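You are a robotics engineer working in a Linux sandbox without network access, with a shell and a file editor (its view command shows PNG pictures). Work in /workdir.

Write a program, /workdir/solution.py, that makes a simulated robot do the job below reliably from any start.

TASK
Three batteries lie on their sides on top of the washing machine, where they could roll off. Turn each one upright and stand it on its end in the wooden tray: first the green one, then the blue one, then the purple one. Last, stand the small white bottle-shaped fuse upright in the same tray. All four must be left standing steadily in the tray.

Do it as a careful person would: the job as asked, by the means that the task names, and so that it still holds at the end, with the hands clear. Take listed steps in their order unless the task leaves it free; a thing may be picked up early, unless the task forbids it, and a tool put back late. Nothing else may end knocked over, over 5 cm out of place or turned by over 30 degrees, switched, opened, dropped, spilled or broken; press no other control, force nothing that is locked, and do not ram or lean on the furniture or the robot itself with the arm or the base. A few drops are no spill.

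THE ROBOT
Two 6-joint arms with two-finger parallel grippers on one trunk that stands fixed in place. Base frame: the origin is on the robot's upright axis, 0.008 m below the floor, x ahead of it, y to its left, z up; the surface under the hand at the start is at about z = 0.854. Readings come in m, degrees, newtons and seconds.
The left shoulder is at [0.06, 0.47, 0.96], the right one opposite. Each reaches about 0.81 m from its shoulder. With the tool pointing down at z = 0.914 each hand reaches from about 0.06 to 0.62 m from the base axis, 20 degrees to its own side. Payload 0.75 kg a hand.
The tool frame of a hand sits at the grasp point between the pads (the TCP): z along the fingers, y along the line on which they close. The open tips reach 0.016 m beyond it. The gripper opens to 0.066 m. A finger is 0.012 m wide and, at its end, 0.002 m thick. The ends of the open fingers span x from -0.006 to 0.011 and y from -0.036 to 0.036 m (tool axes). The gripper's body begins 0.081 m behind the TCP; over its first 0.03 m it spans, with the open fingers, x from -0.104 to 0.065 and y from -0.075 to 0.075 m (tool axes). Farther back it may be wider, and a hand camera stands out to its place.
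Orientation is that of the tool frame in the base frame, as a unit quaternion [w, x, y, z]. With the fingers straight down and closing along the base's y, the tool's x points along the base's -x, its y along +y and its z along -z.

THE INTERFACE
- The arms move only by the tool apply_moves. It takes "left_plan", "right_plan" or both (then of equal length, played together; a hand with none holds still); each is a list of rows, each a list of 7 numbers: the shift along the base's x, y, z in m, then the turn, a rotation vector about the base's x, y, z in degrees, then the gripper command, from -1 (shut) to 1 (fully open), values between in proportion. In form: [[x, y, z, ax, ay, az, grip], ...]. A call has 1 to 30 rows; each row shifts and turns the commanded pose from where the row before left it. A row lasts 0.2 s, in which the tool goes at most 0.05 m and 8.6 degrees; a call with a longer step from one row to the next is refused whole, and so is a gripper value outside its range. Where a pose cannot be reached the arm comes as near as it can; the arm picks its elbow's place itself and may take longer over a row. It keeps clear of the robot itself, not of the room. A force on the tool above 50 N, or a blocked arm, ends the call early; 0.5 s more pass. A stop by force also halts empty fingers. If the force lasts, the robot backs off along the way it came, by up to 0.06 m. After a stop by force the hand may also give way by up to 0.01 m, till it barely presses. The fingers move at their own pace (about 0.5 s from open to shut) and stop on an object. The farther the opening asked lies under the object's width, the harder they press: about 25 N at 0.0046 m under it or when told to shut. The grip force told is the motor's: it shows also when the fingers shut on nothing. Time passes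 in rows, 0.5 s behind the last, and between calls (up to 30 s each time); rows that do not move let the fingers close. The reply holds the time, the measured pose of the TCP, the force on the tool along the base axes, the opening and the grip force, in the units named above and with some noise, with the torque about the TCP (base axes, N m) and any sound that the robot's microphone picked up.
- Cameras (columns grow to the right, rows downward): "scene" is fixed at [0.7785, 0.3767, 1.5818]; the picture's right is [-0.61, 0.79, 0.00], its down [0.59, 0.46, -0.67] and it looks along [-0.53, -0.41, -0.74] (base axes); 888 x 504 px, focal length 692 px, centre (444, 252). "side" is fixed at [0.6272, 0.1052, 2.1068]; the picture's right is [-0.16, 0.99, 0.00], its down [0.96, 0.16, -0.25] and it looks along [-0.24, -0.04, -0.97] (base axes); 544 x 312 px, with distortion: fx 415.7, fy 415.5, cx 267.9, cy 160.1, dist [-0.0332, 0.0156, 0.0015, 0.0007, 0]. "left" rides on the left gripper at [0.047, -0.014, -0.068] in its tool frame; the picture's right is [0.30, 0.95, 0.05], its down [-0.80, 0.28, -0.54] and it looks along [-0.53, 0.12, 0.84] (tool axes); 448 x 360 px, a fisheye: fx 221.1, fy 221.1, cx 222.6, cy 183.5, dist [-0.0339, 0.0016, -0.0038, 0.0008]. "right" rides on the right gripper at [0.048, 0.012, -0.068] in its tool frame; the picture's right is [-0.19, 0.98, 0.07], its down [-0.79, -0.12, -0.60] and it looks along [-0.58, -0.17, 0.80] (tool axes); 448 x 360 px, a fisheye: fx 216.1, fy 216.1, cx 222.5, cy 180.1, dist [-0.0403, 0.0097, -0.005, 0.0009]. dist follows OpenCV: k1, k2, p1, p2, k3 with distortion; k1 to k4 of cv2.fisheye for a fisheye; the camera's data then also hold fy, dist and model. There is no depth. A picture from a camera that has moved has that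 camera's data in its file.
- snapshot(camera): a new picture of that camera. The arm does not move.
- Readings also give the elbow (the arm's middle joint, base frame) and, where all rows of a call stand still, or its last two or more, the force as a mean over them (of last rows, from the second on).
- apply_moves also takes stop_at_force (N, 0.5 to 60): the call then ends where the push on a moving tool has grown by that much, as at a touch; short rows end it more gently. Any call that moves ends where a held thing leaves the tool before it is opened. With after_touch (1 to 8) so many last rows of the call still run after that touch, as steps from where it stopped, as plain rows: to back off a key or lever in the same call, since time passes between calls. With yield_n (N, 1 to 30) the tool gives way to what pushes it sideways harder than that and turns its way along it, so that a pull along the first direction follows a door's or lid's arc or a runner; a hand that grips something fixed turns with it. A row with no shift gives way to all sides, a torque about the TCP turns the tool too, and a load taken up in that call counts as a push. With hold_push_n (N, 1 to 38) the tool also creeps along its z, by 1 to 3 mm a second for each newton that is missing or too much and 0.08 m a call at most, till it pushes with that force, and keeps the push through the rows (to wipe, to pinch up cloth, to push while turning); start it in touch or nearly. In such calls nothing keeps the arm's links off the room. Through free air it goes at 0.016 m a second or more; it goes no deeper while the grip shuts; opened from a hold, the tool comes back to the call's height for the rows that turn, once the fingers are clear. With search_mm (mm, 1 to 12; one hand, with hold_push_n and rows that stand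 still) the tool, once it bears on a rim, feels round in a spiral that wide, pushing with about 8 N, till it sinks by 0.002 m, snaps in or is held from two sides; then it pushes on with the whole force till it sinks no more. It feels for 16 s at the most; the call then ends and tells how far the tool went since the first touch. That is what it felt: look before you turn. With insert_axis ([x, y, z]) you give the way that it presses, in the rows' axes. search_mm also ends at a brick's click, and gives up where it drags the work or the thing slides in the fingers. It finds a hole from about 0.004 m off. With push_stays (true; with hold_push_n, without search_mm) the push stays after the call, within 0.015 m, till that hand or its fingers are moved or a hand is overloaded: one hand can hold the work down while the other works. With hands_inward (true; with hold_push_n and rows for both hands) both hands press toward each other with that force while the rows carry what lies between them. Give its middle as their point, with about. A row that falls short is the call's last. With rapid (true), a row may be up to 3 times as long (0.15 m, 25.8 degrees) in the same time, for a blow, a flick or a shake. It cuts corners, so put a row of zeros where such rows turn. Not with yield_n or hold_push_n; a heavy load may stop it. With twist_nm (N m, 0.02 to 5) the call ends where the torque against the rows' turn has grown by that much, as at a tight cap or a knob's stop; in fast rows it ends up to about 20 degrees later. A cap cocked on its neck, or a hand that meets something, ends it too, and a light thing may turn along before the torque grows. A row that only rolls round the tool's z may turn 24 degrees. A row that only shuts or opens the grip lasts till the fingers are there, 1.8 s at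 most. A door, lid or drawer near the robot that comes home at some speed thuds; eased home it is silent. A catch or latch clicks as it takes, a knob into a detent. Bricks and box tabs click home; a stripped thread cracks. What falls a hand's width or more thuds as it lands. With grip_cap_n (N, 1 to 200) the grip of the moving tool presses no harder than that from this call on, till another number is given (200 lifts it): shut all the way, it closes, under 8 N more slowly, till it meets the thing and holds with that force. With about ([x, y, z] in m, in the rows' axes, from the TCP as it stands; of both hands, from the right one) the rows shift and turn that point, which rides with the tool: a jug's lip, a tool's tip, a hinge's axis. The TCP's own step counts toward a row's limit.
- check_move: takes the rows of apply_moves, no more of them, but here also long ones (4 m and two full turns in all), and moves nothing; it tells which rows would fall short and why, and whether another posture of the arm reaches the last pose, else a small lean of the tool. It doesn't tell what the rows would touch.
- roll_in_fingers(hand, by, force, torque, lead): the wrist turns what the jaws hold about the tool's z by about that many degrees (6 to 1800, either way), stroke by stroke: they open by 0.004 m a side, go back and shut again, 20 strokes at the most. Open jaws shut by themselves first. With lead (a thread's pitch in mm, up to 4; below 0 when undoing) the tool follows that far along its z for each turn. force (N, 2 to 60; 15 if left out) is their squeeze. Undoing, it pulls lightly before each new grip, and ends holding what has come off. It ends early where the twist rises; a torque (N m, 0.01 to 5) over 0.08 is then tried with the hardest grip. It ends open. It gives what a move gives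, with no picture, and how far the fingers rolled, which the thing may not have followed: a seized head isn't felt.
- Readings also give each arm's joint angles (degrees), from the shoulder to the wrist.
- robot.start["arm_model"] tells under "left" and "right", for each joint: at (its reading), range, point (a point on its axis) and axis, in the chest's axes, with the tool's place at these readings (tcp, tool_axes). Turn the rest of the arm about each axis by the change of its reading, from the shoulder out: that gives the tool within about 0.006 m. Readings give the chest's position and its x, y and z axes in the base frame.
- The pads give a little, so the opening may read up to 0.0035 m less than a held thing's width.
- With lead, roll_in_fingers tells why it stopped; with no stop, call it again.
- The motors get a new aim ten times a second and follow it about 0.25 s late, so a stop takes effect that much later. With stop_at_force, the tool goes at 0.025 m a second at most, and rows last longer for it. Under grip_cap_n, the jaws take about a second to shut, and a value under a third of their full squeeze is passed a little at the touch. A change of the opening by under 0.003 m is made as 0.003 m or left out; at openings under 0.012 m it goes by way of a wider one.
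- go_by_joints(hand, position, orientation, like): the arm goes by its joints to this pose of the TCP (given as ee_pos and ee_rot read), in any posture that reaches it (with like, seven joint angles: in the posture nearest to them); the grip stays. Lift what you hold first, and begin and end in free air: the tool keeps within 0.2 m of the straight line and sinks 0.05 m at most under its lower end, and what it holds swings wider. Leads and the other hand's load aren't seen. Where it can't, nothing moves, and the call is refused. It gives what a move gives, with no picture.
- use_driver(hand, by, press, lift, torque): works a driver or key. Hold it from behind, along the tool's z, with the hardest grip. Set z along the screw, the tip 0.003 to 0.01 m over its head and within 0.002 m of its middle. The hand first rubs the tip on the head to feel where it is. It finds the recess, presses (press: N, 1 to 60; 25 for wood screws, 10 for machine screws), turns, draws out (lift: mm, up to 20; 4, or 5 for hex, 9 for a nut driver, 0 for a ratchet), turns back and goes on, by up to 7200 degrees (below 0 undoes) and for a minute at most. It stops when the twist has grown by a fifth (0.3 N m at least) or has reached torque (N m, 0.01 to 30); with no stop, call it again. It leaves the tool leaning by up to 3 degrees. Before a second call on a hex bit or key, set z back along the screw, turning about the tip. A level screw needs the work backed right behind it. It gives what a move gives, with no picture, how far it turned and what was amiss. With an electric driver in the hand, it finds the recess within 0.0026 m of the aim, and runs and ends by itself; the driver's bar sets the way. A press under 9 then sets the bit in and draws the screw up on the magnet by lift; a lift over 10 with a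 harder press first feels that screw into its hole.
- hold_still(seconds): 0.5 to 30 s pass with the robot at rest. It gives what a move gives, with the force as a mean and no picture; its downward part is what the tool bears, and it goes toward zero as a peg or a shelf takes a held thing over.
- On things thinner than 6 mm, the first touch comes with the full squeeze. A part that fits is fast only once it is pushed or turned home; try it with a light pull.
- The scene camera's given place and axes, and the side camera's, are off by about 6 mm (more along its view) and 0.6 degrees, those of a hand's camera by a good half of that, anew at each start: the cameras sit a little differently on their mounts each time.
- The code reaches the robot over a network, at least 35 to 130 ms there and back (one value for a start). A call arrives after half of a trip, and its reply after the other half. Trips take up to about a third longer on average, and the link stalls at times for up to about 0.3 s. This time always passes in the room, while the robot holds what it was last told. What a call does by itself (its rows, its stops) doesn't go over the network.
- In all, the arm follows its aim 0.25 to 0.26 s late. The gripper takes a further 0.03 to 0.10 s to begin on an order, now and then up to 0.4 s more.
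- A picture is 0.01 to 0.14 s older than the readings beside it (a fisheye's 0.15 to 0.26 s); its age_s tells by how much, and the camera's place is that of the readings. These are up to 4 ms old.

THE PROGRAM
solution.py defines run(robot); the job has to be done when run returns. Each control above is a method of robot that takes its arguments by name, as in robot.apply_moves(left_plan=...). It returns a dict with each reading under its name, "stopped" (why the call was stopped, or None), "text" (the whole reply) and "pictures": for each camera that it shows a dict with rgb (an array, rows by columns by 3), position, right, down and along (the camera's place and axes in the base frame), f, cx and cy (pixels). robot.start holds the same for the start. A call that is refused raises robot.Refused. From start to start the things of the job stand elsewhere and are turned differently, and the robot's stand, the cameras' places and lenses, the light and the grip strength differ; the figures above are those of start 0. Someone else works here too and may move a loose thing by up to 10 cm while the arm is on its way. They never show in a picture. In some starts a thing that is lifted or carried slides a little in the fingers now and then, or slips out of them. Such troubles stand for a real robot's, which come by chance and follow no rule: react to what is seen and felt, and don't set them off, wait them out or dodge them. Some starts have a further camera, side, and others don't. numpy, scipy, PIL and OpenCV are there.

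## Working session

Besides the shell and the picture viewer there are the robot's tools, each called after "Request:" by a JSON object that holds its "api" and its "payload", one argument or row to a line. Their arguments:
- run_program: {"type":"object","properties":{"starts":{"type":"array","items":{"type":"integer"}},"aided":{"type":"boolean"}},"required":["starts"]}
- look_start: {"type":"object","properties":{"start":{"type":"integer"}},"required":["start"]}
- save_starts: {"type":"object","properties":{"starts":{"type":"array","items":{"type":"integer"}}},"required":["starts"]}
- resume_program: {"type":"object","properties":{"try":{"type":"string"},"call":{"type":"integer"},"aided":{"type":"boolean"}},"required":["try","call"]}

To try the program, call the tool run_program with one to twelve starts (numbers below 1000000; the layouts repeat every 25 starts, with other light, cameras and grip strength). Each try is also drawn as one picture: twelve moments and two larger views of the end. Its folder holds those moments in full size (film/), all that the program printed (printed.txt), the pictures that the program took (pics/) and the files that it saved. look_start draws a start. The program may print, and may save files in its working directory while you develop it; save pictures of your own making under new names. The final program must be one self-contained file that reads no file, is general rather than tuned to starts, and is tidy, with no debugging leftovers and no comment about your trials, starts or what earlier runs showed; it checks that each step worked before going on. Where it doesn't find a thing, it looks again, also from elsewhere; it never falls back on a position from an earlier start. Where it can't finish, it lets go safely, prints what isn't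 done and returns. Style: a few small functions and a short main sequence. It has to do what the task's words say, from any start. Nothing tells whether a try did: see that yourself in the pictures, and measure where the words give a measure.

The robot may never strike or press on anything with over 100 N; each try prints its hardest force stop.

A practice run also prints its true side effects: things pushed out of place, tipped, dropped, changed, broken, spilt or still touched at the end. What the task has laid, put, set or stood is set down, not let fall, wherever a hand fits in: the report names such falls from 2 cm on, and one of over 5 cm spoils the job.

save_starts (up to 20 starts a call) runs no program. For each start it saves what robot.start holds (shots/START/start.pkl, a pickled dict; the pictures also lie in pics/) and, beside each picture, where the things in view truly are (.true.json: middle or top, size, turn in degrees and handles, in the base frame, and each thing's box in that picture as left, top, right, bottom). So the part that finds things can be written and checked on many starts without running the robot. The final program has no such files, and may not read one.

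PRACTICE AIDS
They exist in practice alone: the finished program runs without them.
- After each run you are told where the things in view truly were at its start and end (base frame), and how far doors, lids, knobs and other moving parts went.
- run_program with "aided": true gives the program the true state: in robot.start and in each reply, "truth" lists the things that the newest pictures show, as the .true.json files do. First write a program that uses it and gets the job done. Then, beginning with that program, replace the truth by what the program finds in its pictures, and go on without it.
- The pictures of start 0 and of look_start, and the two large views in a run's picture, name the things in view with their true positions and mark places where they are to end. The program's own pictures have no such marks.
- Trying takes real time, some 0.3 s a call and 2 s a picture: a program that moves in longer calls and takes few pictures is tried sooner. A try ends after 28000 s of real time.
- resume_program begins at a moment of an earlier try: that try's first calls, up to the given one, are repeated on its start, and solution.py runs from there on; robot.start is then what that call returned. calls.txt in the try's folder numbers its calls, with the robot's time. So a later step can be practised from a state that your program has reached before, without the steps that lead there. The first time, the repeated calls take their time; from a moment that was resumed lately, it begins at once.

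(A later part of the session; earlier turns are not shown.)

Request:
{"api": "run_program", "payload": {
  "starts": [300,301,302,303,304,305,306,317,318,319,320,324]
}}

```text
start 300: the program ran to its end; ended at 248 s after 156 calls; force stops 0; side effects: none; picture: runs/023_start300/film.png
truly, at the start (base frame, m): rechargeable cell middle [0.406, 0.194, 0.861], turned -34.0 degrees; peg tray top [0.528, 0.064, 0.858], turned -71.0 degrees; rechargeable cell middle [0.346, 0.083, 0.861], turned -90.0 degrees; rechargeable cell middle [0.366, 0.03, 0.861], turned -173.0 degrees; bottle fuse middle [0.347, -0.089, 0.875], turned 13.0 degrees; soap drawer middle [0.35, 0.253, 0.786], slid to 0.0 (shut 0.0, open 0.19); peg tray middle [0.528, 0.064, 0.866], turned -71.0 degrees; washing machine power button middle [0.288, -0.167, 0.808], slid to -0.0 (shut 0.0, open 0.003); washing machine program dial middle [0.263, 0.064, 0.805], turned to -24.0 degrees (shut -120.0, open 120.0); washing machine start button middle [0.291, -0.207, 0.808], slid to -0.0 (shut 0.0, open 0.003); beaker middle [0.749, 0.291, 0.902], turned 111.0 degrees
truly, at the end (base frame, m): rechargeable cell middle [0.588, 0.055, 0.883], turned 69.0 degrees; peg tray top [0.528, 0.064, 0.858], turned -71.0 degrees; rechargeable cell middle [0.576, 0.114, 0.883], turned 30.0 degrees; rechargeable cell middle [0.518, 0.095, 0.883], turned 20.0 degrees; bottle fuse middle [0.537, 0.035, 0.879], turned 23.0 degrees; washing machine start button middle [0.291, -0.207, 0.808], slid to -0.0 (shut 0.0, open 0.003); washing machine power button middle [0.288, -0.167, 0.808], slid to -0.0 (shut 0.0, open 0.003); soap drawer middle [0.35, 0.253, 0.786], slid to 0.0 (shut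 0.0, open 0.19); dryer water tank middle [0.451, -0.444, 0.797], turned -85.0 degrees; washing machine program dial middle [0.263, 0.064, 0.805], turned to -24.0 degrees (shut -120.0, open 120.0); peg tray middle [0.528, 0.064, 0.866], turned -71.0 degrees; tumble dryer program dial middle [0.308, -0.665, 0.802], turned to -100.0 degrees (shut -100.0, open 100.0)
truly, parts that move: soap drawer slides from 0 (shut) to 190 (open) mm: 0 at the start, 0 to 0 on the way, 0 at the end; washing machine power button slides from 0 (shut) to 3 (open) mm: -0 at the start, -0 to -0 on the way, -0 at the end; washing machine program dial turns from -120 (shut) to 120 (open) degrees: -24 at the start, -24 to -24 on the way, -24 at the end; washing machine start button slides from 0 (shut) to 3 (open) mm: -0 at the start, -0 to -0 on the way, -0 at the end; tumble dryer program dial turns from -100 (shut) to 100 (open) degrees: -100 at the start, -100 to -100 on the way, -100 at the end; washing machine door turns from 0 (shut) to 125 (open) degrees: 0 at the start, 0 to 0 on the way, 0 at the end

start 301: the program ran to its end; ended at 328 s after 188 calls; force stops 0; side effects: none; picture: runs/023_start301/film.png
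truly, at the start (base frame, m): rechargeable cell middle [0.45, 0.246, 0.862], turned 90.0 degrees; peg tray top [0.547, 0.039, 0.859], turned -109.0 degrees; recycling stand middle [-2.184, -1.3, 0.359], turned -93.0 degrees; rechargeable cell middle [0.381, 0.039, 0.862], turned 158.0 degrees; rechargeable cell middle [0.438, 0.168, 0.862], turned -156.0 degrees; bottle fuse middle [0.495, -0.097, 0.876], turned 126.0 degrees; washing machine power button middle [0.289, -0.159, 0.809], slid to -0.0 (shut 0.0, open 0.003); washing machine program dial middle [0.299, 0.073, 0.806], turned to -24.0 degrees (shut -120.0, open 120.0); washing machine start button middle [0.286, -0.199, 0.809], slid to -0.0 (shut 0.0, open 0.003); soap drawer middle [0.414, 0.247, 0.787], slid to 0.0 (shut 0.0, open 0.19); peg tray middle [0.547, 0.039, 0.867], turned -109.0 degrees; beaker middle [0.673, 0.27, 0.902], turned 40.0 degrees
truly, at the end (base frame, m): rechargeable cell middle [0.613, 0.047, 0.884], turned 80.0 degrees; peg tray top [0.547, 0.039, 0.859], turned -109.0 degrees; recycling stand middle [-2.184, -1.3, 0.359], turned -93.0 degrees; rechargeable cell middle [0.557, 0.069, 0.884], turned 0.0 degrees; rechargeable cell middle [0.499, 0.088, 0.884], turned 90.0 degrees; bottle fuse middle [0.535, 0.008, 0.88], turned 124.0 degrees; washing machine start button middle [0.286, -0.199, 0.809], slid to -0.0 (shut 0.0, open 0.003); washing machine power button middle [0.289, -0.159, 0.809], slid to -0.0 (shut 0.0, open 0.003); soap drawer middle [0.414, 0.247, 0.787], slid to 0.0 (shut 0.0, open 0.19); dryer water tank middle [0.408, -0.458, 0.798], turned -94.0 degrees; washing machine program dial middle [0.299, 0.073, 0.806], turned to -24.0 degrees (shut -120.0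, open 120.0); peg tray middle [0.547, 0.039, 0.867], turned -109.0 degrees; beaker middle [0.673, 0.27, 0.902], turned 40.0 degrees; tumble dryer program dial middle [0.233, -0.655, 0.803], turned to -100.0 degrees (shut -100.0, open 100.0)
truly, parts that move: washing machine power button slides from 0 (shut) to 3 (open) mm: -0 at the start, -0 to -0 on the way, -0 at the end; washing machine program dial turns from -120 (shut) to 120 (open) degrees: -24 at the start, -24 to -24 on the way, -24 at the end; washing machine start button slides from 0 (shut) to 3 (open) mm: -0 at the start, -0 to -0 on the way, -0 at the end; soap drawer slides from 0 (shut) to 190 (open) mm: 0 at the start, 0 to 0 on the way, 0 at the end; tumble dryer program dial turns from -100 (shut) to 100 (open) degrees: -100 at the start, -100 to -100 on the way, -100 at the end; washing machine door turns from 0 (shut) to 125 (open) degrees: 0 at the start, 0 to 0 on the way, 0 at the end

start 302: the program ran to its end; ended at 269 s after 163 calls; force stops 0; side effects: none; picture: runs/023_start302/film.png
truly, at the start (base frame, m): rechargeable cell middle [0.395, 0.177, 0.857], turned -163.0 degrees; peg tray top [0.498, 0.043, 0.853], turned -98.0 degrees; rechargeable cell middle [0.331, -0.086, 0.857], turned 30.0 degrees; rechargeable cell middle [0.313, 0.03, 0.857], turned -131.0 degrees; bottle fuse middle [0.402, -0.052, 0.871], turned -176.0 degrees; washing machine power button middle [0.258, -0.172, 0.804], slid to -0.0 (shut 0.0, open 0.003); washing machine start button middle [0.26, -0.212, 0.804], slid to -0.0 (shut 0.0, open 0.003); peg tray middle [0.498, 0.043, 0.862], turned -98.0 degrees; washing machine program dial middle [0.24, 0.059, 0.801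], turned to -24.0 degrees (shut -120.0, open 120.0); soap drawer middle [0.333, 0.246, 0.782], slid to 0.0 (shut 0.0, open 0.19); beaker middle [0.73, 0.002, 0.897], turned 78.0 degrees; dryer water tank middle [0.412, -0.454, 0.793], turned -87.0 degrees; beaker middle [0.703, 0.219, 0.897], turned 106.0 degrees
truly, at the end (base frame, m): rechargeable cell middle [0.562, 0.065, 0.878], turned 10.0 degrees; peg tray top [0.498, 0.043, 0.853], turned -98.0 degrees; rechargeable cell middle [0.553, 0.005, 0.878], turned -179.0 degrees; rechargeable cell middle [0.504, 0.071, 0.878], turned -11.0 degrees; bottle fuse middle [0.495, 0.012, 0.875], turned -174.0 degrees; washing machine start button middle [0.26, -0.212, 0.804], slid to -0.0 (shut 0.0, open 0.003); soap drawer middle [0.333, 0.246, 0.782], slid to 0.0 (shut 0.0, open 0.19); washing machine power button middle [0.258, -0.172, 0.804], slid to -0.0 (shut 0.0, open 0.003); dryer water tank middle [0.412, -0.454, 0.793], turned -87.0 degrees; washing machine program dial middle [0.24, 0.059, 0.801], turned to -24.0 degrees (shut -120.0, open 120.0); peg tray middle [0.498, 0.043, 0.862], turned -98.0 degrees
truly, parts that move: washing machine power button slides from 0 (shut) to 3 (open) mm: -0 at the start, -0 to -0 on the way, -0 at the end; washing machine start button slides from 0 (shut) to 3 (open) mm: -0 at the start, -0 to -0 on the way, -0 at the end; washing machine program dial turns from -120 (shut) to 120 (open) degrees: -24 at the start, -24 to -24 on the way, -24 at the end; soap drawer slides from 0 (shut) to 190 (open) mm: 0 at the start, 0 to 0 on the way, 0 at the end; tumble dryer program dial turns from -100 (shut) to 100 (open) degrees: -100 at the start, -100 to -100 on the way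, -100 at the end; washing machine door turns from 0 (shut) to 125 (open) degrees: 0 at the start, 0 to 0 on the way, 0 at the end
Setback - blue: isn't where it was seen before

start 303: the program ran to its end; ended at 365 s after 212 calls; force stops 0; side effects: none; picture: runs/023_start303/film.png
truly, at the start (base frame, m): rechargeable cell middle [0.498, -0.192, 0.853], turned 96.0 degrees; peg tray top [0.66, -0.081, 0.849], turned -109.0 degrees; recycling stand middle [-2.158, -1.277, 0.349], turned -96.0 degrees; rechargeable cell middle [0.466, 0.017, 0.853], turned 88.0 degrees; rechargeable cell middle [0.511, 0.192, 0.853], turned 163.0 degrees; bottle fuse middle [0.625, -0.182, 0.866], turned -128.0 degrees; washing machine power button middle [0.369, -0.262, 0.799], slid to -0.0 (shut 0.0, open 0.003); washing machine program dial middle [0.391, -0.031, 0.796], turned to -24.0 degrees (shut -120.0, open 120.0); washing machine start button middle [0.364, -0.302, 0.799], slid to -0.0 (shut 0.0, open 0.003); soap drawer middle [0.515, 0.137, 0.778], slid to 0.0 (shut 0.0, open 0.19); peg tray middle [0.66, -0.081, 0.858], turned -109.0 degrees
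truly, at the end (base frame, m): rechargeable cell middle [0.65, -0.109, 0.874], turned 130.0 degrees; peg tray top [0.66, -0.081, 0.849], turned -109.0 degrees; recycling stand middle [-2.158, -1.277, 0.349], turned -96.0 degrees; rechargeable cell middle [0.611, -0.033, 0.874], turned -59.0 degrees; rechargeable cell middle [0.512, 0.193, 0.853], turned 162.0 degrees; bottle fuse middle [0.625, -0.182, 0.866], turned -128.0 degrees; washing machine start button middle [0.364, -0.302, 0.799], slid to -0.0 (shut 0.0, open 0.003); washing machine power button middle [0.369, -0.262, 0.799], slid to -0.0 (shut 0.0, open 0.003); washing machine program dial middle [0.391, -0.031, 0.796], turned to -24.0 degrees (shut -120.0, open 120.0); dryer water tank middle [0.473, -0.566, 0.788], turned -97.0 degrees; soap drawer middle [0.515, 0.137, 0.778], slid to 0.0 (shut 0.0, open 0.19)
truly, parts that move: washing machine power button slides from 0 (shut) to 3 (open) mm: -0 at the start, -0 to -0 on the way, -0 at the end; washing machine program dial turns from -120 (shut) to 120 (open) degrees: -24 at the start, -24 to -24 on the way, -24 at the end; washing machine start button slides from 0 (shut) to 3 (open) mm: -0 at the start, -0 to -0 on the way, -0 at the end; soap drawer slides from 0 (shut) to 190 (open) mm: 0 at the start, 0 to 0 on the way, 0 at the end; washing machine door turns from 0 (shut) to 125 (open) degrees: 0 at the start, 0 to 0 on the way, 0 at the end; washing machine drum shell turns from 0 (shut) to 120 (open) degrees: 0 at the start, 0 to 0 on the way, 0 at the end
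Setback - blue: isn't where it was seen before
Setback - purple: no hand can bring it to the tray
Setback - purple: has slid in the fingers
Setback - purple: has slid in the fingers
Setback - purple: no hand can bring it to the tray
Setback - purple: no hand can bring it to the tray
Setback - purple: no hand can bring it to the tray
Setback - purple: no hand can bring it to the tray
Setback - purple: no hand can bring it to the tray
Not done: purple, fuse

start 304: the program ran to its end; ended at 308 s after 186 calls; force stops 0; side effects: none; picture: runs/023_start304/film.png
truly, at the start (base frame, m): rechargeable cell middle [0.367, -0.054, 0.857], turned 15.0 degrees; peg tray top [0.538, 0.009, 0.853], turned -84.0 degrees; rechargeable cell middle [0.339, 0.246, 0.857], turned -69.0 degrees; rechargeable cell middle [0.426, 0.15, 0.857], turned 48.0 degrees; bottle fuse middle [0.45, -0.1, 0.87], turned 107.0 degrees; soap drawer middle [0.377, 0.215, 0.782], slid to 0.0 (shut 0.0, open 0.19); washing machine program dial middle [0.278, 0.031, 0.8], turned to -24.0 degrees (shut -120.0, open 120.0); washing machine power button middle [0.289, -0.2, 0.803], slid to -0.0 (shut 0.0, open 0.003); peg tray middle [0.538, 0.009, 0.862], turned -84.0 degrees; washing machine start button middle [0.29, -0.24, 0.803], slid to -0.0 (shut 0.0, open 0.003); beaker middle [0.712, 0.147, 0.897], turned -179.0 degrees; gel for burns tube middle [0.685, -0.191, 0.905], turned 28.0 degrees; lid middle [0.747, -0.1, 1.039], turned 83.0 degrees; furniture polish can middle [0.747, -0.1, 0.947], turned 83.0 degrees
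truly, at the end (base frame, m): rechargeable cell middle [0.599, -0.017, 0.878], turned 159.0 degrees; peg tray top [0.538, 0.009, 0.853], turned -84.0 degrees; rechargeable cell middle [0.593, 0.047, 0.878], turned 30.0 degrees; rechargeable cell middle [0.535, 0.039, 0.878], turned 10.0 degrees; bottle fuse middle [0.481, -0.029, 0.874], turned 14.0 degrees; washing machine start button middle [0.29, -0.24, 0.803], slid to -0.0 (shut 0.0, open 0.003); washing machine power button middle [0.289, -0.2, 0.803], slid to -0.0 (shut 0.0, open 0.003); soap drawer middle [0.377, 0.215, 0.782], slid to 0.0 (shut 0.0, open 0.19); dryer water tank middle [0.436, -0.487, 0.792], turned -89.0 degrees; washing machine program dial middle [0.278, 0.031, 0.8], turned to -24.0 degrees (shut -120.0, open 120.0); peg tray middle [0.538, 0.009, 0.862], turned -84.0 degrees
truly, parts that move: soap drawer slides from 0 (shut) to 190 (open) mm: 0 at the start, 0 to 0 on the way, 0 at the end; washing machine program dial turns from -120 (shut) to 120 (open) degrees: -24 at the start, -24 to -24 on the way, -24 at the end; washing machine power button slides from 0 (shut) to 3 (open) mm: -0 at the start, -0 to -0 on the way, -0 at the end; washing machine start button slides from 0 (shut) to 3 (open) mm: -0 at the start, -0 to -0 on the way, -0 at the end; washing machine door turns from 0 (shut) to 125 (open) degrees: 0 at the start, 0 to 0 on the way, 0 at the end

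start 305: the program ran to its end; ended at 248 s after 158 calls; force stops 0; side effects: none; picture: runs/023_start305/film.png
truly, at the start (base frame, m): rechargeable cell middle [0.414, 0.224, 0.854], turned 81.0 degrees; peg tray top [0.529, 0.12, 0.851], turned -101.0 degrees; rechargeable cell middle [0.41, 0.302, 0.854], turned 91.0 degrees; rechargeable cell middle [0.422, -0.005, 0.854], turned -161.0 degrees; bottle fuse middle [0.458, -0.055, 0.868], turned -144.0 degrees; washing machine power button middle [0.306, -0.115, 0.801], slid to -0.0 (shut 0.0, open 0.003); soap drawer middle [0.359, 0.307, 0.779], slid to 0.0 (shut 0.0, open 0.19); washing machine program dial middle [0.276, 0.115, 0.798], turned to -24.0 degrees (shut -120.0, open 120.0); washing machine start button middle [0.31, -0.155, 0.801], slid to -0.0 (shut 0.0, open 0.003); peg tray middle [0.529, 0.12, 0.859], turned -101.0 degrees
truly, at the end (base frame, m): rechargeable cell middle [0.59, 0.137, 0.876], turned 100.0 degrees; peg tray top [0.529, 0.12, 0.851], turned -101.0 degrees; rechargeable cell middle [0.581, 0.079, 0.876], turned 70.0 degrees; rechargeable cell middle [0.536, 0.152, 0.876], turned -9.0 degrees; bottle fuse middle [0.522, 0.089, 0.872], turned 170.0 degrees; soap drawer middle [0.359, 0.307, 0.779], slid to 0.0 (shut 0.0, open 0.19); washing machine start button middle [0.31, -0.155, 0.801], slid to -0.0 (shut 0.0, open 0.003); washing machine power button middle [0.306, -0.115, 0.801], slid to -0.0 (shut 0.0, open 0.003); dryer water tank middle [0.476, -0.388, 0.79], turned -84.0 degrees; washing machine program dial middle [0.276, 0.115, 0.798], turned to -24.0 degrees (shut -120.0, open 120.0); peg tray middle [0.529, 0.12, 0.859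], turned -101.0 degrees; tumble dryer program dial middle [0.338, -0.613, 0.795], turned to -100.0 degrees (shut -100.0, open 100.0)
truly, parts that move: washing machine power button slides from 0 (shut) to 3 (open) mm: -0 at the start, -0 to -0 on the way, -0 at the end; soap drawer slides from 0 (shut) to 190 (open) mm: 0 at the start, 0 to 0 on the way, 0 at the end; washing machine program dial turns from -120 (shut) to 120 (open) degrees: -24 at the start, -24 to -24 on the way, -24 at the end; washing machine start button slides from 0 (shut) to 3 (open) mm: -0 at the start, -0 to -0 on the way, -0 at the end; tumble dryer program dial turns from -100 (shut) to 100 (open) degrees: -100 at the start, -100 to -100 on the way, -100 at the end; washing machine door turns from 0 (shut) to 125 (open) degrees: 0 at the start, 0 to 0 on the way, 0 at the end

start 306: the program ran to its end; ended at 327 s after 196 calls; force stops 0; side effects: none; picture: runs/023_start306/film.png
truly, at the start (base frame, m): rechargeable cell middle [0.401, 0.068, 0.859], turned 46.0 degrees; peg tray top [0.538, 0.082, 0.855], turned -97.0 degrees; recycling stand middle [-2.016, -1.589, 0.356], turned -86.0 degrees; rechargeable cell middle [0.371, 0.013, 0.859], turned -13.0 degrees; rechargeable cell middle [0.391, 0.206, 0.859], turned 94.0 degrees; bottle fuse middle [0.447, -0.037, 0.873], turned 29.0 degrees; soap drawer middle [0.375, 0.262, 0.784], slid to 0.0 (shut 0.0, open 0.19); washing machine power button middle [0.299, -0.157, 0.806], slid to -0.0 (shut 0.0, open 0.003); washing machine program dial middle [0.281, 0.075, 0.803], turned to -24.0 degrees (shut -120.0, open 120.0); peg tray middle [0.538, 0.082, 0.864], turned -97.0 degrees; washing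 machine start button middle [0.301, -0.197, 0.806], slid to -0.0 (shut 0.0, open 0.003); beaker middle [0.613, 0.305, 0.899], turned 61.0 degrees; gel for burns tube middle [0.754, 0.229, 0.908], turned -50.0 degrees
truly, at the end (base frame, m): rechargeable cell middle [0.599, 0.105, 0.88], turned 100.0 degrees; peg tray top [0.538, 0.082, 0.855], turned -97.0 degrees; recycling stand middle [-2.016, -1.589, 0.356], turned -86.0 degrees; rechargeable cell middle [0.532, 0.052, 0.88], turned 170.0 degrees; rechargeable cell middle [0.482, 0.119, 0.88], turned 91.0 degrees; bottle fuse middle [0.544, 0.115, 0.877], turned 3.0 degrees; washing machine start button middle [0.301, -0.197, 0.806], slid to -0.0 (shut 0.0, open 0.003); soap drawer middle [0.375, 0.262, 0.784], slid to 0.0 (shut 0.0, open 0.19); washing machine power button middle [0.299, -0.157, 0.806], slid to -0.0 (shut 0.0, open 0.003); dryer water tank middle [0.454, -0.439, 0.795], turned -87.0 degrees; washing machine program dial middle [0.281, 0.075, 0.803], turned to -24.0 degrees (shut -120.0, open 120.0); beaker middle [0.613, 0.305, 0.899], turned 61.0 degrees; peg tray middle [0.538, 0.082, 0.864], turned -97.0 degrees; tumble dryer program dial middle [0.304, -0.655, 0.8], turned to -100.0 degrees (shut -100.0, open 100.0)
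truly, parts that move: soap drawer slides from 0 (shut) to 190 (open) mm: 0 at the start, 0 to 0 on the way, 0 at the end; washing machine power button slides from 0 (shut) to 3 (open) mm: -0 at the start, -0 to -0 on the way, -0 at the end; washing machine program dial turns from -120 (shut) to 120 (open) degrees: -24 at the start, -24 to -24 on the way, -24 at the end; washing machine start button slides from 0 (shut) to 3 (open) mm: -0 at the start, -0 to -0 on the way, -0 at the end; tumble dryer program dial turns from -100 (shut) to 100 (open) degrees: -100 at the start, -100 to -100 on the way, -100 at the end; washing machine door turns from 0 (shut) to 125 (open) degrees: 0 at the start, 0 to 0 on the way, 0 at the end
Setback - fuse: seems to have been moved

start 317: the program ran to its end; ended at 280 s after 173 calls; force stops 0; side effects: none; picture: runs/023_start317/film.png
truly, at the start (base frame, m): rechargeable cell middle [0.39, 0.11, 0.845], turned -175.0 degrees; peg tray top [0.594, 0.041, 0.841], turned -100.0 degrees; recycling stand middle [-2.221, -1.161, 0.342], turned -96.0 degrees; rechargeable cell middle [0.459, 0.294, 0.845], turned -70.0 degrees; rechargeable cell middle [0.448, 0.084, 0.845], turned 149.0 degrees; bottle fuse middle [0.436, -0.036, 0.859], turned -114.0 degrees; washing machine power button middle [0.302, -0.134, 0.792], slid to -0.0 (shut 0.0, open 0.003); washing machine start button middle [0.297, -0.174, 0.792], slid to -0.0 (shut 0.0, open 0.003); washing machine program dial middle [0.322, 0.097, 0.789], turned to -24.0 degrees (shut -120.0, open 120.0); lid middle [0.625, 0.238, 1.027], turned 120.0 degrees; soap drawer middle [0.446, 0.265, 0.77], slid to 0.0 (shut 0.0, open 0.19); furniture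 polish can middle [0.625, 0.238, 0.935], turned 120.0 degrees; peg tray middle [0.594, 0.041, 0.85], turned -100.0 degrees
truly, at the end (base frame, m): rechargeable cell middle [0.658, 0.06, 0.866], turned 71.0 degrees; peg tray top [0.594, 0.041, 0.841], turned -100.0 degrees; recycling stand middle [-2.221, -1.161, 0.342], turned -96.0 degrees; rechargeable cell middle [0.601, 0.07, 0.866], turned 89.0 degrees; rechargeable cell middle [0.542, 0.08, 0.866], turned 53.0 degrees; bottle fuse middle [0.53, 0.022, 0.863], turned -116.0 degrees; washing machine start button middle [0.297, -0.174, 0.792], slid to -0.0 (shut 0.0, open 0.003); washing machine power button middle [0.302, -0.134, 0.792], slid to -0.0 (shut 0.0, open 0.003); dryer water tank middle [0.407, -0.438, 0.781], turned -97.0 degrees; soap drawer middle [0.446, 0.265, 0.77], slid to 0.0 (shut 0.0, open 0.19); washing machine program dial middle [0.322, 0.097, 0.789], turned to -24.0 degrees (shut -120.0, open 120.0); lid middle [0.625, 0.238, 1.027], turned 120.0 degrees; furniture polish can middle [0.625, 0.238, 0.935], turned 120.0 degrees; tumble dryer program dial middle [0.223, -0.627, 0.786], turned to -100.0 degrees (shut -100.0, open 100.0)
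truly, parts that move: washing machine power button slides from 0 (shut) to 3 (open) mm: -0 at the start, -0 to -0 on the way, -0 at the end; washing machine start button slides from 0 (shut) to 3 (open) mm: -0 at the start, -0 to -0 on the way, -0 at the end; washing machine program dial turns from -120 (shut) to 120 (open) degrees: -24 at the start, -24 to -24 on the way, -24 at the end; soap drawer slides from 0 (shut) to 190 (open) mm: 0 at the start, 0 to 0 on the way, 0 at the end; tumble dryer program dial turns from -100 (shut) to 100 (open) degrees: -100 at the start, -100 to -100 on the way, -100 at the end; washing machine door turns from 0 (shut) to 125 (open) degrees: 0 at the start, 0 to 0 on the way, 0 at the end
Setback - purple: isn't where it was seen before

start 318: the program ran to its end; ended at 326 s after 199 calls; force stops 0; side effects: none; picture: runs/023_start318/film.png
truly, at the start (base frame, m): rechargeable cell middle [0.483, 0.113, 0.853], turned -78.0 degrees; peg tray top [0.574, -0.069, 0.85], turned -86.0 degrees; rechargeable cell middle [0.547, 0.032, 0.853], turned -96.0 degrees; rechargeable cell middle [0.527, -0.178, 0.853], turned 48.0 degrees; bottle fuse middle [0.437, -0.171, 0.867], turned 96.0 degrees; washing machine power button middle [0.304, -0.268, 0.8], slid to -0.0 (shut 0.0, open 0.003); washing machine program dial middle [0.32, -0.036, 0.797], turned to -24.0 degrees (shut -120.0, open 120.0); washing machine start button middle [0.3, -0.308, 0.8], slid to -0.0 (shut 0.0, open 0.003); soap drawer middle [0.439, 0.135, 0.778], slid to 0.0 (shut 0.0, open 0.19); peg tray middle [0.574, -0.069, 0.859], turned -86.0 degrees
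truly, at the end (base frame, m): rechargeable cell middle [0.572, -0.039, 0.875], turned 40.0 degrees; peg tray top [0.574, -0.069, 0.85], turned -86.0 degrees; rechargeable cell middle [0.51, -0.042, 0.875], turned -128.0 degrees; rechargeable cell middle [0.575, -0.103, 0.875], turned -179.0 degrees; bottle fuse middle [0.515, -0.103, 0.871], turned 86.0 degrees; washing machine start button middle [0.3, -0.308, 0.8], slid to -0.0 (shut 0.0, open 0.003); washing machine power button middle [0.304, -0.268, 0.8], slid to -0.0 (shut 0.0, open 0.003); soap drawer middle [0.439, 0.135, 0.778], slid to 0.0 (shut 0.0, open 0.19); washing machine program dial middle [0.32, -0.036, 0.797], turned to -24.0 degrees (shut -120.0, open 120.0); dryer water tank middle [0.416, -0.569, 0.789], turned -95.0 degrees; peg tray middle [0.574, -0.069, 0.859], turned -86.0 degrees
truly, parts that move: washing machine power button slides from 0 (shut) to 3 (open) mm: -0 at the start, -0 to -0 on the way, -0 at the end; washing machine program dial turns from -120 (shut) to 120 (open) degrees: -24 at the start, -24 to -24 on the way, -24 at the end; washing machine start button slides from 0 (shut) to 3 (open) mm: -0 at the start, -0 to -0 on the way, -0 at the end; soap drawer slides from 0 (shut) to 190 (open) mm: 0 at the start, 0 to 0 on the way, 0 at the end; washing machine door turns from 0 (shut) to 125 (open) degrees: 0 at the start, 0 to 0 on the way, 0 at the end
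Setback - blue: isn't where it was seen before

start 319: the program ran to its end; ended at 328 s after 186 calls; force stops 0; side effects: none; picture: runs/023_start319/film.png
truly, at the start (base frame, m): rechargeable cell middle [0.381, 0.137, 0.856], turned -134.0 degrees; peg tray top [0.551, 0.036, 0.853], turned -91.0 degrees; recycling stand middle [-2.2, -1.315, 0.353], turned -93.0 degrees; rechargeable cell middle [0.389, -0.124, 0.856], turned -5.0 degrees; rechargeable cell middle [0.496, 0.243, 0.856], turned -102.0 degrees; bottle fuse middle [0.429, -0.118, 0.87], turned -148.0 degrees; washing machine power button middle [0.268, -0.165, 0.803], slid to -0.0 (shut 0.0, open 0.003); washing machine program dial middle [0.278, 0.067, 0.8], turned to -24.0 degrees (shut -120.0, open 120.0); washing machine start button middle [0.266, -0.205, 0.803], slid to -0.0 (shut 0.0, open 0.003); soap drawer middle [0.392, 0.241, 0.781], slid to 0.0 (shut 0.0, open 0.19); peg tray middle [0.551, 0.036, 0.861], turned -91.0 degrees; beaker middle [0.704, 0.213, 0.897], turned -27.0 degrees; lid middle [0.747, -0.163, 0.972], turned -76.0 degrees; stain powder tub middle [0.747, -0.163, 0.911], turned -76.0 degrees; dryer water tank middle [0.389, -0.463, 0.792], turned -94.0 degrees
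truly, at the end (base frame, m): rechargeable cell middle [0.61, 0.006, 0.878], turned 50.0 degrees; peg tray top [0.551, 0.036, 0.853], turned -91.0 degrees; recycling stand middle [-2.2, -1.315, 0.353], turned -93.0 degrees; rechargeable cell middle [0.55, 0.006, 0.878], turned 160.0 degrees; rechargeable cell middle [0.549, 0.067, 0.878], turned -1.0 degrees; bottle fuse middle [0.489, 0.064, 0.874], turned -90.0 degrees; washing machine start button middle [0.266, -0.205, 0.803], slid to -0.0 (shut 0.0, open 0.003); washing machine power button middle [0.268, -0.165, 0.803], slid to -0.0 (shut 0.0, open 0.003); soap drawer middle [0.392, 0.241, 0.781], slid to 0.0 (shut 0.0, open 0.19); dryer water tank middle [0.389, -0.463, 0.792], turned -94.0 degrees; washing machine program dial middle [0.278, 0.067, 0.8], turned to -24.0 degrees (shut -120.0, open 120.0); peg tray middle [0.551, 0.036, 0.861], turned -91.0 degrees; tumble dryer program dial middle [0.214, -0.661, 0.797], turned to -100.0 degrees (shut -100.0, open 100.0)
truly, parts that move: washing machine power button slides from 0 (shut) to 3 (open) mm: -0 at the start, -0 to -0 on the way, -0 at the end; washing machine program dial turns from -120 (shut) to 120 (open) degrees: -24 at the start, -24 to -24 on the way, -24 at the end; washing machine start button slides from 0 (shut) to 3 (open) mm: -0 at the start, -0 to -0 on the way, -0 at the end; soap drawer slides from 0 (shut) to 190 (open) mm: 0 at the start, 0 to 0 on the way, 0 at the end; tumble dryer program dial turns from -100 (shut) to 100 (open) degrees: -100 at the start, -100 to -100 on the way, -100 at the end; washing machine door turns from 0 (shut) to 125 (open) degrees: 0 at the start, 0 to 0 on the way, 0 at the end

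start 320: the program ran to its end; ended at 348 s after 214 calls; force stops 0; side effects: none; picture: runs/023_start320/film.png
truly, at the start (base frame, m): rechargeable cell middle [0.39, 0.077, 0.845], turned -139.0 degrees; peg tray top [0.524, -0.013, 0.842], turned -86.0 degrees; rechargeable cell middle [0.355, 0.247, 0.845], turned -8.0 degrees; rechargeable cell middle [0.339, -0.067, 0.845], turned 28.0 degrees; bottle fuse middle [0.403, -0.1, 0.859], turned -55.0 degrees; washing machine power button middle [0.264, -0.212, 0.792], slid to -0.0 (shut 0.0, open 0.003); washing machine program dial middle [0.274, 0.02, 0.789], turned to -24.0 degrees (shut -120.0, open 120.0); peg tray middle [0.524, -0.013, 0.85], turned -86.0 degrees; washing machine start button middle [0.261, -0.252, 0.792], slid to -0.0 (shut 0.0, open 0.003); soap drawer middle [0.39, 0.194, 0.77], slid to 0.0 (shut 0.0, open 0.19)
truly, at the end (base frame, m): rechargeable cell middle [0.581, 0.026, 0.867], turned 22.0 degrees; peg tray top [0.525, -0.013, 0.842], turned -86.0 degrees; rechargeable cell middle [0.524, 0.019, 0.867], turned 11.0 degrees; rechargeable cell middle [0.526, -0.044, 0.867], turned -180.0 degrees; bottle fuse middle [0.462, 0.013, 0.863], turned -51.0 degrees; washing machine start button middle [0.261, -0.252, 0.792], slid to -0.0 (shut 0.0, open 0.003); washing machine power button middle [0.264, -0.212, 0.792], slid to -0.0 (shut 0.0, open 0.003); soap drawer middle [0.39, 0.194, 0.77], slid to 0.0 (shut 0.0, open 0.19); dryer water tank middle [0.383, -0.51, 0.781], turned -94.0 degrees; washing machine program dial middle [0.274, 0.02, 0.789], turned to -24.0 degrees (shut -120.0, open 120.0); peg tray middle [0.525, -0.013, 0.85],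 turned -86.0 degrees
truly, parts that move: washing machine power button slides from 0 (shut) to 3 (open) mm: -0 at the start, -0 to -0 on the way, -0 at the end; washing machine program dial turns from -120 (shut) to 120 (open) degrees: -24 at the start, -24 to -24 on the way, -24 at the end; washing machine start button slides from 0 (shut) to 3 (open) mm: -0 at the start, -0 to -0 on the way, -0 at the end; soap drawer slides from 0 (shut) to 190 (open) mm: 0 at the start, 0 to 0 on the way, 0 at the end; washing machine door turns from 0 (shut) to 125 (open) degrees: 0 at the start, 0 to 0 on the way, 0 at the end

start 324: the program ran to its end; ended at 250 s after 156 calls; force stops 0; side effects: none; picture: runs/023_start324/film.png
truly, at the start (base frame, m): rechargeable cell middle [0.376, 0.091, 0.85], turned -176.0 degrees; peg tray top [0.567, 0.036, 0.847], turned -74.0 degrees; recycling stand middle [-1.97, -1.656, 0.347], turned -85.0 degrees; rechargeable cell middle [0.417, 0.001, 0.85], turned -69.0 degrees; rechargeable cell middle [0.469, 0.179, 0.85], turned -9.0 degrees; bottle fuse middle [0.425, -0.067, 0.864], turned -102.0 degrees; washing machine power button middle [0.322, -0.186, 0.797], slid to -0.0 (shut 0.0, open 0.003); washing machine program dial middle [0.3, 0.045, 0.794], turned to -24.0 degrees (shut -120.0, open 120.0); washing machine start button middle [0.324, -0.226, 0.797], slid to -0.0 (shut 0.0, open 0.003); soap drawer middle [0.39, 0.233, 0.775], slid to 0.0 (shut 0.0, open 0.19); peg tray middle [0.567, 0.036, 0.855], turned -74.0 degrees; beaker middle [0.759, -0.138, 0.891], turned -45.0 degrees
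truly, at the end (base frame, m): rechargeable cell middle [0.617, 0.083, 0.872], turned 31.0 degrees; peg tray top [0.567, 0.036, 0.847], turned -74.0 degrees; recycling stand middle [-1.97, -1.656, 0.347], turned -85.0 degrees; rechargeable cell middle [0.56, 0.066, 0.872], turned 21.0 degrees; rechargeable cell middle [0.5, 0.049, 0.872], turned 11.0 degrees; bottle fuse middle [0.516, -0.011, 0.868], turned -103.0 degrees; washing machine start button middle [0.324, -0.226, 0.797], slid to -0.0 (shut 0.0, open 0.003); washing machine power button middle [0.322, -0.186, 0.797], slid to -0.0 (shut 0.0, open 0.003); soap drawer middle [0.39, 0.233, 0.775], slid to 0.0 (shut 0.0, open 0.19); dryer water tank middle [0.481, -0.466, 0.786], turned -86.0 degrees; washing machine program dial middle [0.3, 0.045, 0.794], turned to -24.0 degrees (shut -120.0, open 120.0); peg tray middle [0.567, 0.036, 0.855], turned -74.0 degrees
truly, parts that move: washing machine power button slides from 0 (shut) to 3 (open) mm: -0 at the start, -0 to -0 on the way, -0 at the end; washing machine program dial turns from -120 (shut) to 120 (open) degrees: -24 at the start, -24 to -24 on the way, -24 at the end; washing machine start button slides from 0 (shut) to 3 (open) mm: -0 at the start, -0 to -0 on the way, -0 at the end; soap drawer slides from 0 (shut) to 190 (open) mm: 0 at the start, 0 to 0 on the way, 0 at the end; washing machine door turns from 0 (shut) to 125 (open) degrees: 0 at the start, 0 to 0 on the way, 0 at the end
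```

View /workdir/runs/023_start303/film.png

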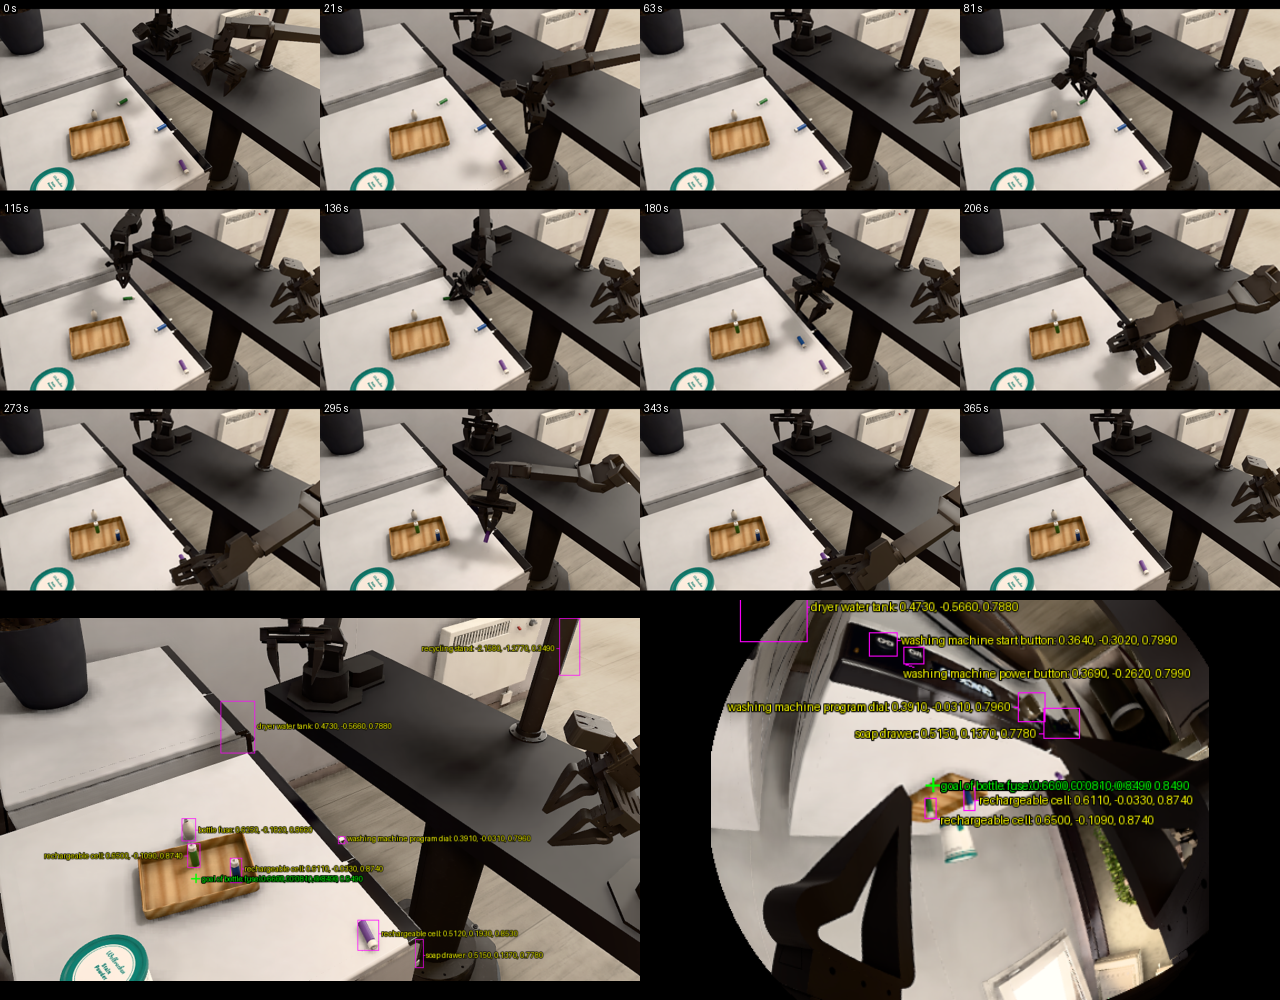

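Request:
{"api": "save_starts", "payload": {
  "starts": [303]
}}

```text
shots/303: start.pkl, pics/000_scene.true.json, pics/000_right.true.json, pics/000_left.true.json, pics/000_side.true.json
```

```bash
cd /workdir/dev && cat replay.py && cat lib.py && cat ../src/9_debug.py
```

```text
# replay.py RUN START [stop_after_pic]: feed a clean run's pictures through the current code; writes trace + log into the run folder
import sys,glob,json,pickle,os,numpy as np,cv2
run,st=sys.argv[1],sys.argv[2]; slips=set(map(int,sys.argv[3:]))
G={}
exec(''.join(open(f).read() for f in sorted(glob.glob(os.environ.get('SRC','/workdir/src')+'/[0-9]*.py'))),G)
globals().update({k:v for k,v in G.items() if k not in('print','run') and not k.startswith('__')})
start=pickle.load(open(f'/workdir/shots/{st}/start.pkl','rb'))
files=sorted(glob.glob(f'/workdir/runs/{run}/pics/*.png')); files=[f for f in files if '/000_' not in f]
def setpose(w,hand,T,take):
    r=dict(w.reading); r[f'{hand}_ee_pos']=list(T[:3,3]/1000); r[f'{hand}_ee_rot']=list(np.roll(Rotation.from_matrix(T[:3,:3]).as_quat(),1))
    r[f'{hand}_joint angles']=list(np.insert(inverse(hand,T),2,0))
    if take: w.take_reading(hand,r)
    else: w.reading=r
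S={'last':0}
def follow(self,path,stride):
    w=self.world
    if S['last'] in slips:
        slips.remove(S['last']); w.reading=dict(w.reading,**{f'{self.hand}_finger_gap':0}); raise Setback('slip')
    setpose(w,self.hand,forward(self.hand,inverse(self.hand,path[-1])-w.joint_errors(self.hand)),True); return 0
def open_to(self,gap):
    self.opening=min(gap,66); w=self.world
    w.reading=dict(w.reading,**{f'{self.hand}_finger_gap':(self.opening or S['w'])/1000})
Arm.follow,Arm.open_to=follow,open_to
Arm.touch_down=lambda self,t:follow(self,[t],0)
p0=Job.pick
def pick(self,name,move): S['w']=width_held(self.world.shape(name),move.hold)-.9; return p0(self,name,move)
Job.pick=pick
i0=Job.__init__
def init(self,r): i0(self,r); S['world']=self.world
Job.__init__=init
class R:
    Refused=KeyError
    def snapshot(self,camera):
        f=files.pop(0); n,c=os.path.basename(f)[:-4].split('_'); assert c==camera,(f,camera)
        p=json.load(open(f[:-3]+'json')); p['rgb']=cv2.imread(f)[...,::-1].copy(); S['last']=int(n); w=S['world']
        w.reading=dict(w.reading,time=int(n))
        if c in SIDE:
            E=pose(1000*np.array(p['position']),Rotation.from_matrix(np.c_[p['right'],p['down'],p['along']]).as_rotvec(degrees=True))
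            setpose(w,c,E@inv(w.mounts[c]),False)
        return {'pictures':{c:p}}
r=R(); r.start=start
os.chdir(f'/workdir/runs/{run}')
try: G['run'](r)
except (AssertionError,IndexError) as e: print('diverged',e)
import sys,glob,pickle,json,types,os
import numpy as np, cv2
sys.path.insert(0,'/workdir/dev')
from mont import mont
np.set_printoptions(precision=2,suppress=True,linewidth=200,formatter={'float':lambda x:'%5.1f'%x})
src=''.join(open(f).read() for f in sorted(glob.glob('/workdir/src/[0-8]*.py')))
open('/tmp/sol.py','w').write(src+'\nHOOKS={}\ndef DEBUG(k,l):\n    if k in HOOKS: HOOKS[k](l)\n')
sys.path.insert(0,'/tmp')
import sol
from sol import *
def truth(i):
    tr=json.load(open(f'/workdir/shots/{i%25}/pics/000_scene.true.json'))['things']; o={}
    for nm,t in zip(CELLS,[t for t in tr if 'cell' in t['name']]):
        h=t['yaw']-90; a=np.array([np.cos(np.radians(h)),np.sin(np.radians(h))]); o[nm]=(np.array(t['centre'][:2])*1000-5.65*a,h)
    t=[t for t in tr if 'tray' in t['name'] and 'centre' in t][0]; o['tray']=(np.array(t['centre'][:2])*1000,t['yaw']+90); o['top']=t['foot_top_z'][0]*1000
    t=[t for t in tr if 'fuse' in t['name']][0]; o['fuse']=(np.array(t['centre'][:2])*1000,0)
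    return o
def start(i): return pickle.load(open(f'/workdir/shots/{i}/start.pkl','rb'))
def starts(): return sorted(int(x) for x in os.listdir('/workdir/shots'))
def cached(i):
    d=pickle.load(open('/tmp/w%d.pkl'%(i//20),'rb'))[i]; s=start(i); w=World(s); w.__dict__.update(d)
    return w,[w.view(c,p) for c,p in sorted(s['pictures'].items(),key=lambda a:a[0] in SIDE)]
def runlog(run):
    f=glob.glob(f'/workdir/runs/{run}/log.pkl')[0]
    L=pickle.load(open(f,'rb'))
    for e in L:
        if e['kind']=='snap': e['picture']['rgb']=cv2.imdecode(e['picture']['rgb'],1)
    return L
def snaps(run): return [e for e in runlog(run) if e['kind']=='snap']
def world_of(e):
    import copy
    w=World.__new__(World); d=copy.deepcopy(e['world']); b=Belief(); b.__dict__.update(d['belief']); w.__dict__.update(d); w.belief=b; w.__dict__.setdefault("snags",[])
    return w
def overlay(w,v,rgb,k=2):
    im=cv2.resize(rgb[...,::-1],None,fx=k,fy=k,interpolation=cv2.INTER_CUBIC)
    for n in w.places:
        hull=apply(inv(w.eye(v.camera))@w.place(n),w.shape(n).hull)
        for p in v.pixels(v.outline(n,hull)[0]@hull):
            if abs(p).max()<2000: cv2.circle(im,tuple(np.int32((p+.5)*k*8-4).tolist()),8,(0,0,255),-1,cv2.LINE_AA,3)
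    return im
def true_near(e,p,kind):
    c=[t for t in e['truth'] or [] if kind in t['name'] and 'centre' in t]
    return min(c,key=lambda t:norm(np.array(t['centre'])*1000-p)) if c else None


# ---- development only
import pickle as _pk, copy as _cp, sys as _sys, traceback as _tb
np.set_printoptions(suppress=True, linewidth=200, formatter={'float': lambda x: '%.1f' % x})
_FAULTS = False
_TRAY_FAULT = False
_NO_SIDE = False
_LOG, _TXT, _FITS, _STATE = [], [], [], {}


def _say(*a):
    _TXT.append(' '.join(map(str, a)))


def _world(w):
    d = dict(w.__dict__); d['reading'] = {k: v for k, v in w.reading.items() if k not in ('pictures', 'arm_model')}
    d['belief'] = dict(w.belief.__dict__)
    return _cp.deepcopy(d)


def _caller():
    return '/'.join(f.name for f in _tb.extract_stack() if f.name in ('survey', 'calibrate', 'pick', 'set_down', 'check_load', 'recover', 'travel', 'settle', 'rise_to', 'park', 'give_up', 'touch_down', 'check_others'))


def DEBUG(k, l):
    w = _STATE.get('w')
    if k == 'snapshot':
        w = _STATE['w'] = l['self'].world
        _LOG.append(dict(kind='snap', camera=l['camera'], picture=l['picture'], world=_world(w), where=_caller(), truth=_STATE.get('truth')))
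        _say('#%d' % sum(e['kind'] == 'snap' for e in _LOG[:-1]), 't=%.0f' % w.reading['time'], l['camera'], _caller())
    elif k == 'fit':
        sh, go = l['shown'].sum(), l['good'].sum()
        if sh >= 14: _TXT[-1] += ' %s %d/%d' % (l['name'][:3], go, sh)
    elif k == 'ends':
        _TXT[-1] += '(%+.1f%+.1f)' % (l['ridge'], l['edges'])
    elif k == 'follow':
        a = l['self']; e = difference(l['path'][-1], a.tool)
        _say('   ', _caller(), a.hand[0], 'rows', len(l['ticks']) - 1, 'err', e[0], e[1])
    elif k == 'travel':
        _say('    travel level max %.0f' % (np.maximum(l['ramp'], l['needed']).max() - l['self'].world.top))
    elif k == 'survey':
        _say('SURVEY top %.1f' % w.top, *['%s %s %.0f%s s%.1f' % (n, w.place(n)[:2, 3], angle(*w.place(n)[:2, 0 if n == 'tray' else 2]), 'U' * int(is_upright(w.place(n))), w.head_signs.get(n, 0)) for n in w.places], 'missing', l['missing'], 'clutter', len(w.clutter), 'spots', len(w.bare_spots))
        _say('   offsets', w.belief['left', 'offset'], w.belief['right', 'offset'], 'sizes', np.array([w.belief[n, 'size'][0] for n in SHAPES]))
    elif k == 'plan':
        _STATE['cost'] = l['total'].min()
    elif k == 'target':
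        _STATE['target'] = l['target']
    elif k == 'move':
        m = l['move']; t = m.source @ m.hold
        s = '%s %s cost %.0f tilt %.0f -> %s%s' % (l['name'], m.hand, _STATE['cost'], np.degrees(np.arcsin(-t[2, 0])), _STATE['target'][:2, 3].round(), 'T' * w.in_tray(_STATE['target'][:2, 3]) + ' open %.0f' % m.opening)
        _say('MOVE', s)
    elif k == 'gripped':
        _say('    gap %.1f' % w.gap(l['move'].hand))
    elif k == 'load':
        h = l['hand']; p = inv(w.tool(h)) @ w.place(l['name'])
        _say('    in hand', p[:3, 3], 'pivot %.1f' % angle(p[2, 2], p[0, 2]), 'skew %.1f' % np.degrees(p[1, 2]), 'gap %.1f' % w.gap(h), 'at', w.place(l['name'])[:3, 3], 'tilt %.1f' % np.degrees(np.arccos(w.place(l['name'])[2, 2])))
    elif k == 'down':
        _say('    early %.1f' % l['early'])
        if 'truth' in l['self'].robot.start: l['self'].snapshot(l['hand'])


class _Spy:
    def __init__(self, robot):
        self.robot, self.start, self.Refused = robot, robot.start, robot.Refused
        if _NO_SIDE and 'truth' in robot.start: self.start = dict(robot.start, pictures={c: p for c, p in robot.start['pictures'].items() if c != 'side'})
        rng = np.random.default_rng(int(np.asarray(robot.start['pictures']['scene']['rgb']).sum()))
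        self.faults = {CELLS[rng.integers(3)]: rng.uniform(.2, 1), 'fuse': rng.uniform(.1, 1)} if _FAULTS and 'truth' in robot.start else {}

    def apply_moves(self, **k):
        w = _STATE.get('w'); (key, rows), = k.items()
        if w and _caller() == 'set_down/travel' and w.load(key[:-5]) in self.faults:
            n = max(1, int((len(rows) - 3) * self.faults.pop(w.load(key[:-5]))))
            rows = rows[:n] + [x[:6] + [2 * (w.gap(key[:-5]) + 5) / 66 - 1] for x in rows[n:n + 2]]
            self.robot.apply_moves(**{key: rows})
            r = dict(self.robot.apply_moves(**{key: [[0, 0, .004, 0, 0, 0, -1]] * 3}), stopped='TEST DROP %d' % n)
        else:
            r = self.robot.apply_moves(**k)
        _LOG.append(dict(kind='move', args=k, reply={a: b for a, b in r.items() if a != 'pictures'}))
        extra = [x for x in r['text'].split('\n') if not x.startswith(('time', 'left_', 'right_', 'chest', 'left joints', 'right joints'))]
        if extra: _say('    !!', extra)
        return r

    def snapshot(self, **k):
        r = self.robot.snapshot(**k); _STATE['truth'] = r.get('truth')
        return r


_run, _print, _pick = run, print, Job.pick


def _faulty_pick(self, name, move):
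    _pick(self, name, move)
    w = self.world
    if _TRAY_FAULT and 'truth' in self.robot.start and name != 'green' and not _STATE.get(('tf', name)) and w.in_tray(_STATE['target'][:2, 3]):
        _STATE['tf', name] = True
        rng = np.random.default_rng(int(w.reading['time'] * 10))
        a = rng.uniform(0, 2 * np.pi); r = rng.uniform(12, 95); t = w.place('tray'); turn = rng.uniform(-15, 15)
        m = nudged(t, (r * np.cos(a), r * np.sin(a), 0), (0, 0, turn)) @ inv(t)
        for n in [n for n in ORDER if w.is_done(n)] + ['tray']: w.places[n] = inv(w.support(n)) @ m @ w.support(n) @ w.places[n]
        print('TEST SHIFT', name, round(r), round(turn))


Job.pick = _faulty_pick
_advance = Job.advance


def _cycling_advance(self, attempt):
    _STATE['n'] = _STATE.get('n', -1) + 1
    return _advance(self, attempt + 2 * _STATE['n'] * ('truth' in self.robot.start))


Job.advance = _cycling_advance


def print(*a):
    _say('>>', *a); _print(*a)


def run(robot):
    try:
        _run(_Spy(robot))
    finally:
        for e in _LOG:
            if e['kind'] == 'snap': e['picture'] = dict(e['picture'], rgb=cv2.imencode('.png', np.asarray(e['picture']['rgb'], np.uint8))[1])
        _pk.dump(_LOG, open('log.pkl', 'wb'))
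        open('trace.txt', 'w').write('\n'.join(_TXT) + '\n')
```

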